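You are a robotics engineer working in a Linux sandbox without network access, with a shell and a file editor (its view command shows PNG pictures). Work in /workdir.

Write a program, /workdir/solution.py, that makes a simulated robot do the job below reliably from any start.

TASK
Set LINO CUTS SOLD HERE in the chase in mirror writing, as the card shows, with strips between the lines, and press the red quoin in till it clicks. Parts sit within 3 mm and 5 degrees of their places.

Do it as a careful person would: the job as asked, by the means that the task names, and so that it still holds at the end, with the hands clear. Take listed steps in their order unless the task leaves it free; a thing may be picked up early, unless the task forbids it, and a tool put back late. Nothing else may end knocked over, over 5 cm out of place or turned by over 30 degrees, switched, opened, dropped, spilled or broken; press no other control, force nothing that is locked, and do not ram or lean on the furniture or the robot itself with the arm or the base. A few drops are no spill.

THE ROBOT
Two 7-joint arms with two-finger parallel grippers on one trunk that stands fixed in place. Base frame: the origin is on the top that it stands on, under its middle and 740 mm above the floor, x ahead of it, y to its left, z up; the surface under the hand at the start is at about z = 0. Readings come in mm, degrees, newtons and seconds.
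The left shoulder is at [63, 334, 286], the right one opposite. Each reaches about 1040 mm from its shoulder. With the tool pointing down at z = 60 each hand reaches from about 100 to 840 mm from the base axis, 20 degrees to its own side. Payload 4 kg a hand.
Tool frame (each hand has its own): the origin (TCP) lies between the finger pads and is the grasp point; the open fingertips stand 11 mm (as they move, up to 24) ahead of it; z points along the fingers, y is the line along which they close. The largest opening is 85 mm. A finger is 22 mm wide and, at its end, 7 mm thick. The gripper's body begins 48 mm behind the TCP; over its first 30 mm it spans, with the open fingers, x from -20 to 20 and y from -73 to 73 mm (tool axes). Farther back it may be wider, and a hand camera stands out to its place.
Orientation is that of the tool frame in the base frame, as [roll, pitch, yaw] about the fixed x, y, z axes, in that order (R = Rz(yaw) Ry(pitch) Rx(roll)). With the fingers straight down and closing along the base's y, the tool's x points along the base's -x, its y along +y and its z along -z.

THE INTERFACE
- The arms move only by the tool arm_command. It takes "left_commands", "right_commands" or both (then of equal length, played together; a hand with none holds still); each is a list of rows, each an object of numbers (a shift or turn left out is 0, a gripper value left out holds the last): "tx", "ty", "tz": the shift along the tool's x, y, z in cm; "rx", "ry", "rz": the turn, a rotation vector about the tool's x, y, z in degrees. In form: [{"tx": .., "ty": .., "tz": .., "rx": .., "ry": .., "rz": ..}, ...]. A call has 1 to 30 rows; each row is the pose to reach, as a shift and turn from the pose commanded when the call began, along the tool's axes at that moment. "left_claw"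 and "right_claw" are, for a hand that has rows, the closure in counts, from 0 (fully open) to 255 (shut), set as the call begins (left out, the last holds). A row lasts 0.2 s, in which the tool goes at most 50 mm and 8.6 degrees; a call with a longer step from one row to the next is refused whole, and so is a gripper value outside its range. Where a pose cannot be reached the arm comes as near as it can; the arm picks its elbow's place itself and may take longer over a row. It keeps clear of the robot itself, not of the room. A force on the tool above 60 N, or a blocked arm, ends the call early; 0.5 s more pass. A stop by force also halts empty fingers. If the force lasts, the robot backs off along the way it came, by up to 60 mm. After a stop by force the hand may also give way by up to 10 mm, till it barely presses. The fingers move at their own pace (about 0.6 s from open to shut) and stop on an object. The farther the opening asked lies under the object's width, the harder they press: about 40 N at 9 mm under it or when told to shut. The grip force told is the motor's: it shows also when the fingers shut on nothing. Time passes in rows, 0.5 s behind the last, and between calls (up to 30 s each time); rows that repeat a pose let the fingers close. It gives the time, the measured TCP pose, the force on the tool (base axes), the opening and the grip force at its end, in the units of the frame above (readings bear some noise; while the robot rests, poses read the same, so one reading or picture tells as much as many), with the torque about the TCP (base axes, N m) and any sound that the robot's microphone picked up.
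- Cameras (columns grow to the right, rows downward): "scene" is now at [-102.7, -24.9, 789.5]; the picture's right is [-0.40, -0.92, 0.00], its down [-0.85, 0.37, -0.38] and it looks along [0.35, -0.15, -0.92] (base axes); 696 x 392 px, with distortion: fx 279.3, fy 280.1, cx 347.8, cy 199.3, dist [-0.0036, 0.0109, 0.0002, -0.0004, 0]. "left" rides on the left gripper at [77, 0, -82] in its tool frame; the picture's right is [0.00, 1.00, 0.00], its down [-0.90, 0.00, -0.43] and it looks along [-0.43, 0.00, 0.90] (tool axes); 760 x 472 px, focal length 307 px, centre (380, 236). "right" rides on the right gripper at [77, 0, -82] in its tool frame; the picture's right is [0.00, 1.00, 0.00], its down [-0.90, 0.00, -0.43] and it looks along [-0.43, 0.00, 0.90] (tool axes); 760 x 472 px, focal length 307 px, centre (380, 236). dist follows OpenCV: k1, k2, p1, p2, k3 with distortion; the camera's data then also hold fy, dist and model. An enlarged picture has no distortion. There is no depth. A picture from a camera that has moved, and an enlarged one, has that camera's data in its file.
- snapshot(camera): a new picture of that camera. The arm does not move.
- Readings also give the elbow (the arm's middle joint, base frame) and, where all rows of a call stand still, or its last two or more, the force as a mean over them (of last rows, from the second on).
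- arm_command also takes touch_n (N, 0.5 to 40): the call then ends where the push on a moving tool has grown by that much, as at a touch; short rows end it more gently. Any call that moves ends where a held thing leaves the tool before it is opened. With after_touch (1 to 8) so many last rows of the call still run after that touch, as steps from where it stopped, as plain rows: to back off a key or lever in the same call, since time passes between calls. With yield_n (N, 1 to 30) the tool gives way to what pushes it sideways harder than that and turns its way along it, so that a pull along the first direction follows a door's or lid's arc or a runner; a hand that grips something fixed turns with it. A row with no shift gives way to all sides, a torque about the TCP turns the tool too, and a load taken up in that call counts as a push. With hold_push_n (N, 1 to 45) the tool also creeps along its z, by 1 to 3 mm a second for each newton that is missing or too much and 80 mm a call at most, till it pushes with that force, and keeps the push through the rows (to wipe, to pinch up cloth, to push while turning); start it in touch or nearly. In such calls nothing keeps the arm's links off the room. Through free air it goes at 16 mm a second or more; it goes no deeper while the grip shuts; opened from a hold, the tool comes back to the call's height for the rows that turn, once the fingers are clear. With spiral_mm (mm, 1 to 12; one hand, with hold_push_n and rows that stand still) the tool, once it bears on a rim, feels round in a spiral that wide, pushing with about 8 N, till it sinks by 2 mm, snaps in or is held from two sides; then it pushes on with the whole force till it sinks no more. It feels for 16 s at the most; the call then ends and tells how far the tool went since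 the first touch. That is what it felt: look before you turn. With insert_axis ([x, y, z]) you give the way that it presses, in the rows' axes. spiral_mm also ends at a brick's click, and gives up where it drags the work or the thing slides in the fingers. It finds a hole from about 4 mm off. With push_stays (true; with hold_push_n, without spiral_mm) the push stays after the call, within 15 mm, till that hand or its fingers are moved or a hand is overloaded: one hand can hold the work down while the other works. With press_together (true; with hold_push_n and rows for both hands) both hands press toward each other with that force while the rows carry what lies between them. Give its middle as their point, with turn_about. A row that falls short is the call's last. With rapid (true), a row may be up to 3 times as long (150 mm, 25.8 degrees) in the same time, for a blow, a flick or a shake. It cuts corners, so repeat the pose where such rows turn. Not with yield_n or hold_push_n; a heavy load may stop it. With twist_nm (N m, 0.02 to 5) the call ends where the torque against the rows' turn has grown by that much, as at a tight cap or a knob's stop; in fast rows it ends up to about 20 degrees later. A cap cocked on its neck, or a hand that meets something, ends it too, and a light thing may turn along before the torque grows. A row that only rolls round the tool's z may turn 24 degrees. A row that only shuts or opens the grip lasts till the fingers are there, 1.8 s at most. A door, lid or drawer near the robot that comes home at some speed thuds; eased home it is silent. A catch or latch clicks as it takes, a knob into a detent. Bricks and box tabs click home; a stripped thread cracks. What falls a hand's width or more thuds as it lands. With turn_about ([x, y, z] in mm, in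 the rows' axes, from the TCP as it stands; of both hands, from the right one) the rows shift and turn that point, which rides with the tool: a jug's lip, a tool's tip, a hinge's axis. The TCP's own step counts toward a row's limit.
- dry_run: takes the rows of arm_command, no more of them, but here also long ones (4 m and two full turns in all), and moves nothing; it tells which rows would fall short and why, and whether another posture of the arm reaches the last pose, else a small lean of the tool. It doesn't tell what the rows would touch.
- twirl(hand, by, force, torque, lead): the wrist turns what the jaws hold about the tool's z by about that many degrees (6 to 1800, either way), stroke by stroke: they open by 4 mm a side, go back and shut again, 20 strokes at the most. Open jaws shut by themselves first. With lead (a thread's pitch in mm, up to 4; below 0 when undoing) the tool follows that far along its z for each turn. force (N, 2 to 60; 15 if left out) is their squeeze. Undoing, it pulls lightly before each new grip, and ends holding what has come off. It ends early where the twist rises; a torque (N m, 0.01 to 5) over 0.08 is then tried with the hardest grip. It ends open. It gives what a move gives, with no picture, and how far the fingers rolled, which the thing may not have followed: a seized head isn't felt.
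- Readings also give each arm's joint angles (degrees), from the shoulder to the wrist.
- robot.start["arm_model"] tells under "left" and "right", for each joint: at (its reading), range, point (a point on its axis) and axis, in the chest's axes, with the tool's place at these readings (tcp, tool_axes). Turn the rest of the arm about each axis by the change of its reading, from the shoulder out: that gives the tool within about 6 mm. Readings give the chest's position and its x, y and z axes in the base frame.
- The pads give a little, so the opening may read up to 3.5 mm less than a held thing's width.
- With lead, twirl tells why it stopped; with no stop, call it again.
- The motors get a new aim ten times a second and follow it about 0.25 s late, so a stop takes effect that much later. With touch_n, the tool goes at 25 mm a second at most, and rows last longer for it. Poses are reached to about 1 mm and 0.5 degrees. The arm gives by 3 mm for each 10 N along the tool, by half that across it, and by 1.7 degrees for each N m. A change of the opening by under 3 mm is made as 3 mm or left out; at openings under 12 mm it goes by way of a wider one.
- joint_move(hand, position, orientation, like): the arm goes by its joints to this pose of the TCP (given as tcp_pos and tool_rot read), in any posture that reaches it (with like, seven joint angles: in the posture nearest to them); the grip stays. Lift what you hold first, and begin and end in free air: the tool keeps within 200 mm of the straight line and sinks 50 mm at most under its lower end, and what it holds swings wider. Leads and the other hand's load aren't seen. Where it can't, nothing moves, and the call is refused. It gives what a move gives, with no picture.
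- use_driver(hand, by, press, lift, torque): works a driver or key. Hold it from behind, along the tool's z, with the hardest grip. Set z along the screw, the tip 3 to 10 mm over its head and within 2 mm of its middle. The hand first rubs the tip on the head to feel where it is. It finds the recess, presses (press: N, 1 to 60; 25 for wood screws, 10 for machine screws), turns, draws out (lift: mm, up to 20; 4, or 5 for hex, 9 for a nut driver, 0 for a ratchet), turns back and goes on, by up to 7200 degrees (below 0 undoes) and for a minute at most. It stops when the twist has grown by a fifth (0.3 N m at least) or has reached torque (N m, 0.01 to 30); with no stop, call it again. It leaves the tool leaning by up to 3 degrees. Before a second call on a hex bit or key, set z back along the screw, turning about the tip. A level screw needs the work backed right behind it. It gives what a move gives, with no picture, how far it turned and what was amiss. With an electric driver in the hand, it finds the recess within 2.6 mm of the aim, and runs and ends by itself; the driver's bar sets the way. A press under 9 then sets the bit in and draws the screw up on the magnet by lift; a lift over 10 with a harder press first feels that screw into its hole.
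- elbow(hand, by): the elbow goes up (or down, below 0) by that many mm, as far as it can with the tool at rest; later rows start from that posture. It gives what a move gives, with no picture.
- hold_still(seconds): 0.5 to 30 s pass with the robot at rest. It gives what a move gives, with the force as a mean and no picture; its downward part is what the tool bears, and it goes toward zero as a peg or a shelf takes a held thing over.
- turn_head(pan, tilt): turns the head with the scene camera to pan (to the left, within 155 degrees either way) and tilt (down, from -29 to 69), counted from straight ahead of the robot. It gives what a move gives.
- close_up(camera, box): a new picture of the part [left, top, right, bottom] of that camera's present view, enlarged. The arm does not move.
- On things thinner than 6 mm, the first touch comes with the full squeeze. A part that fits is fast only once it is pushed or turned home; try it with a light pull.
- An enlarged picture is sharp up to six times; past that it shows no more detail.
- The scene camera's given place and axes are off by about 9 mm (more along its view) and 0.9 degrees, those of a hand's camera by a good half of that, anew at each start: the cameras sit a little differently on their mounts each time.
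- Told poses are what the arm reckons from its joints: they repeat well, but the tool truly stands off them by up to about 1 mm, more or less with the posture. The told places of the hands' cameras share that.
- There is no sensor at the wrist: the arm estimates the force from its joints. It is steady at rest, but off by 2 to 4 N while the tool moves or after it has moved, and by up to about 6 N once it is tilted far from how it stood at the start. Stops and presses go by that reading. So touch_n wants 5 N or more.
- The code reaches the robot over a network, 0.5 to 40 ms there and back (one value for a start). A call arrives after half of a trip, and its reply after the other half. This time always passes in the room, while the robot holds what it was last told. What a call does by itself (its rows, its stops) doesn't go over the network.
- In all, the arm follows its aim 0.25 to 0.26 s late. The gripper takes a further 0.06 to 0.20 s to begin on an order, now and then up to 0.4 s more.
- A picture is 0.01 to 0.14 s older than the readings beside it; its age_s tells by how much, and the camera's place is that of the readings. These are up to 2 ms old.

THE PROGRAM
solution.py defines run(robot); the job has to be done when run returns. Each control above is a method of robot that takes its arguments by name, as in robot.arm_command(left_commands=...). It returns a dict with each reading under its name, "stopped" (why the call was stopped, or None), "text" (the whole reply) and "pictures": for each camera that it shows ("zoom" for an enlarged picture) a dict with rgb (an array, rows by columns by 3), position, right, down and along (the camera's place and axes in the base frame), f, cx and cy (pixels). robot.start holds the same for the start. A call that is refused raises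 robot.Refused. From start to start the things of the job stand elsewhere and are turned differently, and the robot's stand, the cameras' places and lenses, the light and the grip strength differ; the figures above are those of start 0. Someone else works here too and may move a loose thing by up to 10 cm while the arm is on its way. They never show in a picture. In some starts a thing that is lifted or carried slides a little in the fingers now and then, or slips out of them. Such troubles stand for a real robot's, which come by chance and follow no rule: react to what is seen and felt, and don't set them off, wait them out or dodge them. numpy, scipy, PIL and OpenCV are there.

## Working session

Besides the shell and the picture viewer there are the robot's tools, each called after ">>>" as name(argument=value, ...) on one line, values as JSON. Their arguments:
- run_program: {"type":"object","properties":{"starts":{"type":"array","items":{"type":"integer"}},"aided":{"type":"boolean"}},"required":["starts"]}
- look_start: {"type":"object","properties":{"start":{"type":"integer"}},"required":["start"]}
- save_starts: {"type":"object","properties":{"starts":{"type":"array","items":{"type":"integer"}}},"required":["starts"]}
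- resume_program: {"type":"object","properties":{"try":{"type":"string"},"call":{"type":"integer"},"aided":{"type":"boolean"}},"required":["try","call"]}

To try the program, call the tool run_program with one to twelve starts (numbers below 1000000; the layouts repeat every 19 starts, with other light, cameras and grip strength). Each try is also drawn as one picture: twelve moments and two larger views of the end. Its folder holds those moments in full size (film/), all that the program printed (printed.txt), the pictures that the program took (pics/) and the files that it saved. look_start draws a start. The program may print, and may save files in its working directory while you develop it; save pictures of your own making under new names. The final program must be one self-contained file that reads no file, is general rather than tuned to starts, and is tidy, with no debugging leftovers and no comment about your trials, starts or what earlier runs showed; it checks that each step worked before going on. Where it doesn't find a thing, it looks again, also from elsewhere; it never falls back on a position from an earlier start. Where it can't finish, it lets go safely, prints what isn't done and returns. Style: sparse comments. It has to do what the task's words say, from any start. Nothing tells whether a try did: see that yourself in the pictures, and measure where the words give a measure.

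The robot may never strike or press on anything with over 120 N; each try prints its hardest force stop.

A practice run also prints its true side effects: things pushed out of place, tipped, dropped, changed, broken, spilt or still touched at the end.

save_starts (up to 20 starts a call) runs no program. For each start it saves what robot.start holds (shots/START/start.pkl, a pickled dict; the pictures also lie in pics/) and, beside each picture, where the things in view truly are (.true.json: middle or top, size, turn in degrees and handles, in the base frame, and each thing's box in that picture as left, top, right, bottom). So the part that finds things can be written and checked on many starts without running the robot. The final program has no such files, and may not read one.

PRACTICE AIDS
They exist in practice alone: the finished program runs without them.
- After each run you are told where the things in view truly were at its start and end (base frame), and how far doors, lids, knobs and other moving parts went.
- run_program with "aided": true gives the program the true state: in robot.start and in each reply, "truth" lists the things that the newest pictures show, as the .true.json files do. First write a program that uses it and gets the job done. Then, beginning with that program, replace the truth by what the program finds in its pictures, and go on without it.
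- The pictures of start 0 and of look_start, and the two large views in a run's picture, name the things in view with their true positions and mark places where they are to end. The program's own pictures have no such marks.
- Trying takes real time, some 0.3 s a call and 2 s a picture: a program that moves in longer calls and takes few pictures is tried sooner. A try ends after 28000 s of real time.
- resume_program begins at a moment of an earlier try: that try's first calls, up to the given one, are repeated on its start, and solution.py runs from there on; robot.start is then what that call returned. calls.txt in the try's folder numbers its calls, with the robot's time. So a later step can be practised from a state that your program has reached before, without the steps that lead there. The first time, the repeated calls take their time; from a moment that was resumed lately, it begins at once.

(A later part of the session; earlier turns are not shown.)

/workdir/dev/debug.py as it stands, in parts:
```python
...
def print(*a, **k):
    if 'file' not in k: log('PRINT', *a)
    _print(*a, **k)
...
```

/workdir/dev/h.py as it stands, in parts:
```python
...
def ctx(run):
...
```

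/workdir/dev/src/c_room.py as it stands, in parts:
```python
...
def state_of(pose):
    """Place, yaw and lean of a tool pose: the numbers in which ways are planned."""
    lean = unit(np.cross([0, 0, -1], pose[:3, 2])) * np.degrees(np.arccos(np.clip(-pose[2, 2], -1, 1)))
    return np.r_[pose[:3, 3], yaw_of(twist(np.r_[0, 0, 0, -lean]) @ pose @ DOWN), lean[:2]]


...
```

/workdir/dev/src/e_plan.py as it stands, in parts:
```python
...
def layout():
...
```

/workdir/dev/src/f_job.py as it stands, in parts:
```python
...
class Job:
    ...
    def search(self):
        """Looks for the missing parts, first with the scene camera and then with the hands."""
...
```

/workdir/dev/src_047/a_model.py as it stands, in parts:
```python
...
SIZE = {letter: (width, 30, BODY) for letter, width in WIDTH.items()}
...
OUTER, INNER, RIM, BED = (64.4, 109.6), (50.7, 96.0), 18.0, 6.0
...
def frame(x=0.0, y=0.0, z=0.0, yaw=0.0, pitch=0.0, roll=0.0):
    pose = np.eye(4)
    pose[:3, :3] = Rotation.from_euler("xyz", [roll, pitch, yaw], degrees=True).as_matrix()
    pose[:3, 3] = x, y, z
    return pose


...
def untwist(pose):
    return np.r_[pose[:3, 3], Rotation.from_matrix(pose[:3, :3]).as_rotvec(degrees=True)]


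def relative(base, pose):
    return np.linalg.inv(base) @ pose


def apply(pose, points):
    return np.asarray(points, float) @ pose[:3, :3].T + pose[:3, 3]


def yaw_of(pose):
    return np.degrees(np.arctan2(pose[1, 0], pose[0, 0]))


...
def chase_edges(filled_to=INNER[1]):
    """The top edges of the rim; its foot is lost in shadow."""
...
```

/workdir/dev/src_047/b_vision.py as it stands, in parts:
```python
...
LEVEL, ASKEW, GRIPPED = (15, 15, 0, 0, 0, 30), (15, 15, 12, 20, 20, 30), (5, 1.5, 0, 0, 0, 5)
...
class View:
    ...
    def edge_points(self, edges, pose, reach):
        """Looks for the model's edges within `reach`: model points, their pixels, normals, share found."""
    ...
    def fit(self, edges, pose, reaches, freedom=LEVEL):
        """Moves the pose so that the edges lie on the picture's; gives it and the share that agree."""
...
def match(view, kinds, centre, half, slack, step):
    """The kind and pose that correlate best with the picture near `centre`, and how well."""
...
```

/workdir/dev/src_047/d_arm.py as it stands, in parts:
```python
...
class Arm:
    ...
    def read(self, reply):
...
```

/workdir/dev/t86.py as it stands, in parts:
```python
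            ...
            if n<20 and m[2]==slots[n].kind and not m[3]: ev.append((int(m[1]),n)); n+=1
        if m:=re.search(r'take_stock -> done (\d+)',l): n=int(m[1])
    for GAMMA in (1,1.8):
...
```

View /workdir/pics/a.png

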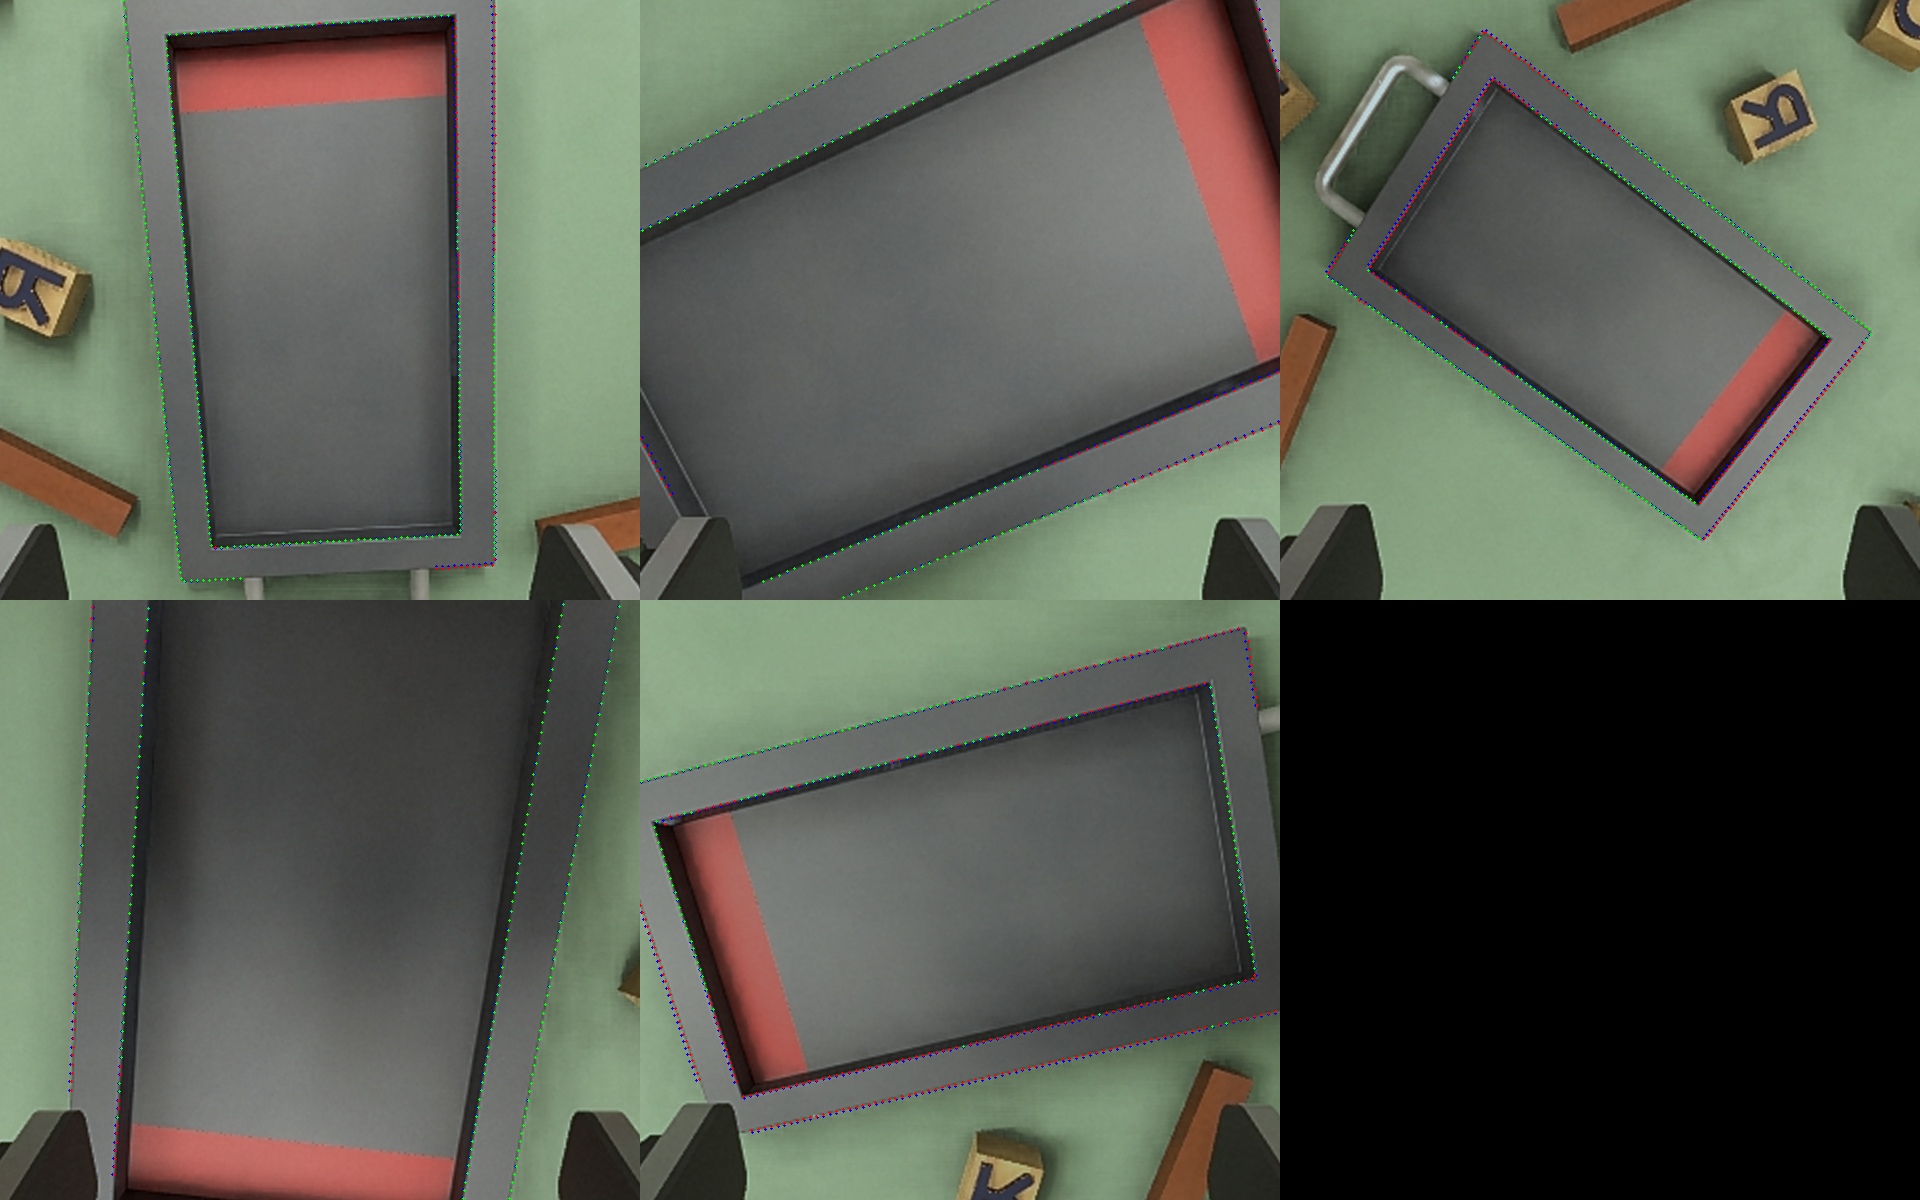

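```bash
cd /workdir; cat > dev/t100.py <<'E'
exec(open('/workdir/dev/h.py').read())
def survey(run,verbose):
    c=ctx(run); L=c['L']; ch=c['chase']; n=0; slots=layout(); out=[]
    for i,l in enumerate(L):
        if m:=re.search(r'shift_chase -> True \[(.*?)\]',l): ch=frame(*np.array(m[1].split(),float))
        if m:=re.match(r'\[(\d+) \d+s\]   SET (\w+) ',l):
            call=int(m[1])
            if call not in c['M'] or any(o[0]==call for o in out): continue
            v,tool=c['view'](call)
            if tool is None or tool[2,3]>75: continue
            ft=min(s.y-15 for s in slots[:min(len(out)+1,19)]); E=chase_edges(ft)
            r,_=v.fit(E,ch,(6,3)); p,sh=v.fit(E,r,(2,1.2),(5,5,.3,.3,.3,3))
            q,s2=v.fit(E,ch,(6,4,3,2,1.2),(15,15,5,2,2,30)); d=untwist(relative(ch,q))
            out.append((call,sh,s2,*d)); 
            if verbose: print(call,state_of(tool).round()[:4],round(sh,2),round(s2,2),d.round(1))
    return np.array(out)
if __name__=='__main__':
    for run in sys.argv[1:]: survey(run,True)
E
python3 dev/t100.py 048_start340; python3 - <<'E'
exec(open('/workdir/dev/h.py').read())
c=ctx('048_start340')
for call,ch,ft in ((163,frame(478.9,-26.6,0,-3.7),66),(197,frame(478.9,-26.6,0,-3.7),66),(583,frame(455.4,-.3,0,-7.2),-26)):
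    v,t=c['view'](call); q,s=v.fit(chase_edges(ft),ch,(6,4,3,2,1.2),(15,15,5,2,2,30)); print(call,untwist(relative(ch,q)).round(1),round(s,2))
E
```

```text
106 [517.  52.  65. 179.] 0.9 0.97 [-4.3  1.3  0.4 -0.7 -0.1  0. ]
144 [498.  53.  66.  -0.] 0.94 0.98 [-1.1 -0.6  0.4  0.4  1.4 -0. ]
233 [480.  55.  64.  -2.] 0.89 0.98 [-0.1 -0.8 -0.1  0.4  1.6 -0.1]
251 [445.  56.  65. 179.] 0.99 0.99 [-3.7 -0.3  1.  -0.8 -0.8  0.1]
292 [518.   8.  65.  -1.] 0.93 0.94 [-0.4  0.6 -0.   0.5  1.2  0.1]
308 [493.   9.  65.  -2.] 0.96 1.0 [-0.2 -0.2 -0.9  0.4  1.2  0. ]
403 [445.  35.  66.  -5.] 0.88 0.97 [ 0.7 -0.7 -0.7  0.5  1.2  0.1]
420 [417.  37.  65. 175.] 0.99 0.98 [-3.1 -0.1  0.  -0.8 -0.   0.1]
460 [492. -16.  65.  -4.] 0.89 0.91 [1.1 1.  0.3 0.3 1.  0. ]
481 [471. -13.  65.  -4.] 0.95 0.98 [1.3 0.2 0.1 0.5 1.  0. ]
516 [444. -10.  66.  -5.] 0.99 1.0 [ 1.9 -1.  -0.3  1.1  1.   0.2]
551 [416.  -9.  65. 175.] 0.95 1.0 [-1.5  0.3 -0.5 -0.8  0.1  0.1]
615 [486. -61.  65.  -5.] 0.98 0.98 [1.9 1.  0.6 0.5 0.7 0.1]
639 [460. -58.  65.  -4.] 0.95 0.96 [ 2.   0.5 -0.1  0.5  0.7  0.2]
655 [437. -55.  65.  -5.] 0.75 0.91 [ 2.3 -0.1 -0.7  0.5  1.   0.3]
693 [409. -53.  66. 174.] 0.91 1.0 [-1.5  0.5 -1.5 -0.7  0.1  0.2]
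163 [-0.7 -0.8 -0.9  0.4  1.7  0. ] 0.98
197 [-1.3 -0.9 -1.4  0.3  1.8  0.1] 0.97
583 [-2.3  1.  -2.  -0.7  0.   0.2] 0.98
```

```bash
cd /workdir; cat > dev/t101.py <<'E'
exec(open('/workdir/dev/h.py').read())
LOOSE=(15,15,2,1,1,30)
def both(v,E,ch,slot):
    out=[]
    for reaches,free in (((6,3),LEVEL),((6,4,3),LOOSE)):
        r,_=v.fit(E,ch,reaches,free); p,sh=v.fit(E,r,(2,1.2),(5,5,.3,.3,.3,3)); ends,_,_,vis=v.edge_points(E[E[:,3]!=0],p,1.2)
        out.append((sh,len(ends)/max(vis.sum(),1),*apply(relative(ch,p),(slot.x,slot.y,RIM))-(slot.x,slot.y,RIM),yaw_of(relative(ch,p))))
    return np.array(out)
rows=[]
for run in sys.argv[1:]:
    c=ctx(run); ch=c['chase']; slots=layout(); n=0; pend=False; R=[]
    for l in c['L']:
        if m:=re.search(r'shift_chase -> True \[(.*?)\]',l): ch=frame(*np.array(m[1].split(),float))
        if m:=re.search(r'take_stock -> done (\d+)',l): n=int(m[1])
        if m:=re.match(r'\[(\d+) \d+s\]   (HELD later|SET) (\w+) ',l):
            call=int(m[1])-(m[2]!='SET')
            if n>19 or m[3]!=slots[n].kind or call not in c['M'] or 'zoom' in c['M'][call]: continue
            v,tool=c['view'](call)
            ft=min([s.y-SIZE[s.kind][1]/2 for s in slots[:n]],default=96)
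            b=both(v,chase_edges(ft),ch,slots[n]); R.append(np.r_[call,b[0,:2],b[1,:2],b[1,2:]-b[0,2:]])
            if m[2]=='SET' and 'NO' not in l: n+=1
    R=np.array(R); d=np.hypot(R[:,5],R[:,6])
    print(run,len(R),'share min %.2f/%.2f mean %.2f/%.2f ends min %.2f/%.2f'%(R[:,1].min(),R[:,3].min(),R[:,1].mean(),R[:,3].mean(),R[:,2].min(),R[:,4].min()),'dxy med %.2f max %.2f'%(np.median(d),d.max()),'| wins by .15:',[(int(r[0]),*r[[1,3,5,6,7]].round(1).tolist()) for r in R if r[3]>r[1]+.15],flush=True)
E
export OMP_NUM_THREADS=1 OPENBLAS_NUM_THREADS=1; (python3 dev/t101.py 048_start340 048_start346 046_start34{0,1,2,3,4,5,6,7} > /tmp/a.txt 2>&1 & python3 dev/t101.py 046_start35{0,1} 047_start35{5,6,7,8,9} 047_start36{1,2,3} > /tmp/b.txt 2>&1; wait); cat /tmp/a.txt /tmp/b.txt | cut -c1-330
```

```text
048_start340 42 share min 0.47/0.79 mean 0.88/0.93 ends min 0.81/0.86 dxy med 0.30 max 2.44 | wins by .15: [(138, 0.5, 1.0, 0.1, -2.4, -0.1), (157, 0.6, 1.0, 0.1, -0.9, -1.6), (191, 0.6, 1.0, 0.1, -0.7, -1.3), (655, 0.7, 0.9, 0.0, -0.5, -0.9)]
048_start346 40 share min 0.87/0.87 mean 0.95/0.96 ends min 0.87/0.87 dxy med 0.12 max 0.87 | wins by .15: []
046_start340 43 share min 0.41/0.81 mean 0.90/0.95 ends min 0.76/0.86 dxy med 0.27 max 2.99 | wins by .15: [(129, 0.4, 1.0, 0.8, -2.9, -2.3), (150, 0.5, 0.9, 0.2, -2.2, -1.7), (298, 0.8, 1.0, 0.3, -0.4, -0.9)]
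046_start341 40 share min 0.55/0.64 mean 0.92/0.92 ends min 0.77/0.77 dxy med 0.09 max 1.70 | wins by .15: []
046_start342 40 share min 0.83/0.73 mean 0.94/0.94 ends min 0.83/0.86 dxy med 0.08 max 0.81 | wins by .15: []
046_start343 40 share min 0.91/0.91 mean 0.98/0.98 ends min 0.89/0.89 dxy med 0.07 max 0.35 | wins by .15: []
046_start344 40 share min 0.82/0.82 mean 0.95/0.95 ends min 0.84/0.90 dxy med 0.08 max 2.16 | wins by .15: []
046_start345 40 share min 0.71/0.72 mean 0.94/0.94 ends min 0.78/0.83 dxy med 0.09 max 2.66 | wins by .15: []
046_start346 40 share min 0.88/0.72 mean 0.96/0.96 ends min 0.87/0.88 dxy med 0.08 max 2.52 | wins by .15: []
046_start347 40 share min 0.63/0.68 mean 0.90/0.90 ends min 0.77/0.79 dxy med 0.06 max 1.82 | wins by .15: []
046_start350 40 share min 0.82/0.68 mean 0.95/0.94 ends min 0.85/0.85 dxy med 0.07 max 0.49 | wins by .15: []
046_start351 43 share min 0.80/0.66 mean 0.94/0.93 ends min 0.82/0.84 dxy med 0.06 max 0.73 | wins by .15: []
047_start355 42 share min 0.83/0.83 mean 0.94/0.94 ends min 0.88/0.90 dxy med 0.15 max 0.82 | wins by .15: []
047_start356 40 share min 0.67/0.68 mean 0.93/0.94 ends min 0.84/0.86 dxy med 0.11 max 1.20 | wins by .15: []
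047_start357 41 share min 0.71/0.73 mean 0.93/0.94 ends min 0.88/0.87 dxy med 0.09 max 1.06 | wins by .15: []
047_start358 40 share min 0.67/0.70 mean 0.94/0.94 ends min 0.85/0.85 dxy med 0.13 max 0.88 | wins by .15: []
047_start359 40 share min 0.76/0.70 mean 0.94/0.94 ends min 0.78/0.84 dxy med 0.12 max 0.86 | wins by .15: []
047_start361 40 share min 0.74/0.74 mean 0.93/0.93 ends min 0.89/0.90 dxy med 0.06 max 1.18 | wins by .15: []
047_start362 40 share min 0.90/0.84 mean 0.96/0.96 ends min 0.86/0.60 dxy med 0.09 max 4.48 | wins by .15: []
047_start363 40 share min 0.78/0.78 mean 0.96/0.96 ends min 0.87/0.89 dxy med 0.12 max 0.88 | wins by .15: []
```

```bash
cd /workdir && ls && ls dev/src && grep -n "def see_chase" -A48 dev/src/f_job.py && cat dev/t101.py && cat dev/build.py
```

```text
dev
pics
runs
shots
solution.py
start0
a_model.py
b_vision.py
c_room.py
d_arm.py
e_plan.py
f_job.py
449:    def see_chase(self, view, slot):
450-        """Finds the chase anew, most truly at the slot."""
451-        edges = chase_edges(self.room.filled_to())
452-        rough, _ = view.fit(edges, self.room.chase, (6, 3))
453-        chase, share = view.fit(edges, rough, (2, 1.2), (5, 5, 0.3, 0.3, 0.3, 3))
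454-        ends, _, _, visible = view.edge_points(edges[edges[:, 3] != 0], chase, 1.2)
455-        if share < 0.42 or len(ends) < 0.6 * visible.sum():
456-            raise Trouble("the chase is not where it was")
457-        self.room.chase = frame(*apply(chase, (slot.x, slot.y, RIM))[:2], 0, yaw_of(chase)) @ frame(-slot.x, -slot.y)
458-        return self.room.chase
459-
460-    def place(self, arm, slot, flip):
461-        def tool(pose):
462-            return self.room.chase @ pose @ frame(yaw=flip) @ np.linalg.inv(arm.held.pose)
463-
464-        arm.see_held()
465-        arm.rise(HOVER)
466-        arm.travel(tool(frame(slot.x - 3, slot.y - slot.setback - 3, HOVER)))
467-        self.failed.append((arm.side, arm.aim))
468-        self.see_chase(arm.camera.look(), slot)
469-        arm.see_held()
470-        first, *tools = [tool(pose) for pose in slot.way_in()]
471-        arm.follow(arm.line([first], 8))
472-        for force in (12, 18, 24):
473-            stopped = arm.follow(arm.line(tools, 2.5), touch_n=force)
474-            now, goal = (apply(pose, arm.held.pose[:3, 3]) for pose in (arm.tool, tools[-1]))
475-            if now[2] < BED + 2.3 or slot.kind != "strip" and (not stopped or now[2] < BED + 5):
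476-                self.failed.pop()
477-                arm.let_go(8)
478-                return arm.rise(HOVER)
479-            if now[2] > RIM - 1.2:
480-                break
481-            # It has entered but rubs, and the hand has given way; or a strip's free end has caught on the rim.
482-            shift = now - goal + 2 * (slot.kind == "strip") * self.room.chase[:3, 0]
483-            tools = [frame(*shift) @ tools[-1], frame(*shift[:2]) @ tools[-1]]
484-        raise Trouble(f"the {slot.kind} met something on its way in")
485-
486-    def push_strip(self, arm, slot, setback):
487-        """Slides the strip up to the line with the thin ends of the shut fingers, and draws them well back."""
488-        def tips(back, z=BED + 7):
489-            return arm.tips_at(apply(self.room.chase, (0, slot.y - 15 - back, z)))
490-
491-        arm.follow(arm.line([tips(setback + 7, 34)], 6), 0)
492-        stopped = arm.follow(arm.line([tips(setback + 7), tips(6)], 4), touch_n=10)
493-        if not stopped:
494-            arm.follow(arm.line([tips(-2)], 1), touch_n=8)
495-        away = frame(*-9 * self.room.chase[:3, 1]) @ arm.aim
496-        arm.follow(arm.line([away], 4) + [away] + arm.line([frame(z=HOVER) @ away], 10, away), touch_n=25)
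497-
exec(open('/workdir/dev/h.py').read())
LOOSE=(15,15,2,1,1,30)
def both(v,E,ch,slot):
    out=[]
    for reaches,free in (((6,3),LEVEL),((6,4,3),LOOSE)):
        r,_=v.fit(E,ch,reaches,free); p,sh=v.fit(E,r,(2,1.2),(5,5,.3,.3,.3,3)); ends,_,_,vis=v.edge_points(E[E[:,3]!=0],p,1.2)
        out.append((sh,len(ends)/max(vis.sum(),1),*apply(relative(ch,p),(slot.x,slot.y,RIM))-(slot.x,slot.y,RIM),yaw_of(relative(ch,p))))
    return np.array(out)
rows=[]
for run in sys.argv[1:]:
    c=ctx(run); ch=c['chase']; slots=layout(); n=0; pend=False; R=[]
    for l in c['L']:
        if m:=re.search(r'shift_chase -> True \[(.*?)\]',l): ch=frame(*np.array(m[1].split(),float))
        if m:=re.search(r'take_stock -> done (\d+)',l): n=int(m[1])
        if m:=re.match(r'\[(\d+) \d+s\]   (HELD later|SET) (\w+) ',l):
            call=int(m[1])-(m[2]!='SET')
            if n>19 or m[3]!=slots[n].kind or call not in c['M'] or 'zoom' in c['M'][call]: continue
            v,tool=c['view'](call)
            ft=min([s.y-SIZE[s.kind][1]/2 for s in slots[:n]],default=96)
            b=both(v,chase_edges(ft),ch,slots[n]); R.append(np.r_[call,b[0,:2],b[1,:2],b[1,2:]-b[0,2:]])
            if m[2]=='SET' and 'NO' not in l: n+=1
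    R=np.array(R); d=np.hypot(R[:,5],R[:,6])
    print(run,len(R),'share min %.2f/%.2f mean %.2f/%.2f ends min %.2f/%.2f'%(R[:,1].min(),R[:,3].min(),R[:,1].mean(),R[:,3].mean(),R[:,2].min(),R[:,4].min()),'dxy med %.2f max %.2f'%(np.median(d),d.max()),'| wins by .15:',[(int(r[0]),*r[[1,3,5,6,7]].round(1).tolist()) for r in R if r[3]>r[1]+.15],flush=True)
import glob,sys
s=''.join(open(f).read() for f in sorted(glob.glob('/workdir/dev/src/*.py')))
for extra in sys.argv[1:]: s+='\n\n'+open('/workdir/dev/'+extra+'.py').read()
compile(s,'solution.py','exec'); open('/workdir/solution.py','w').write(s); print(len(s.splitlines()),'lines')
```

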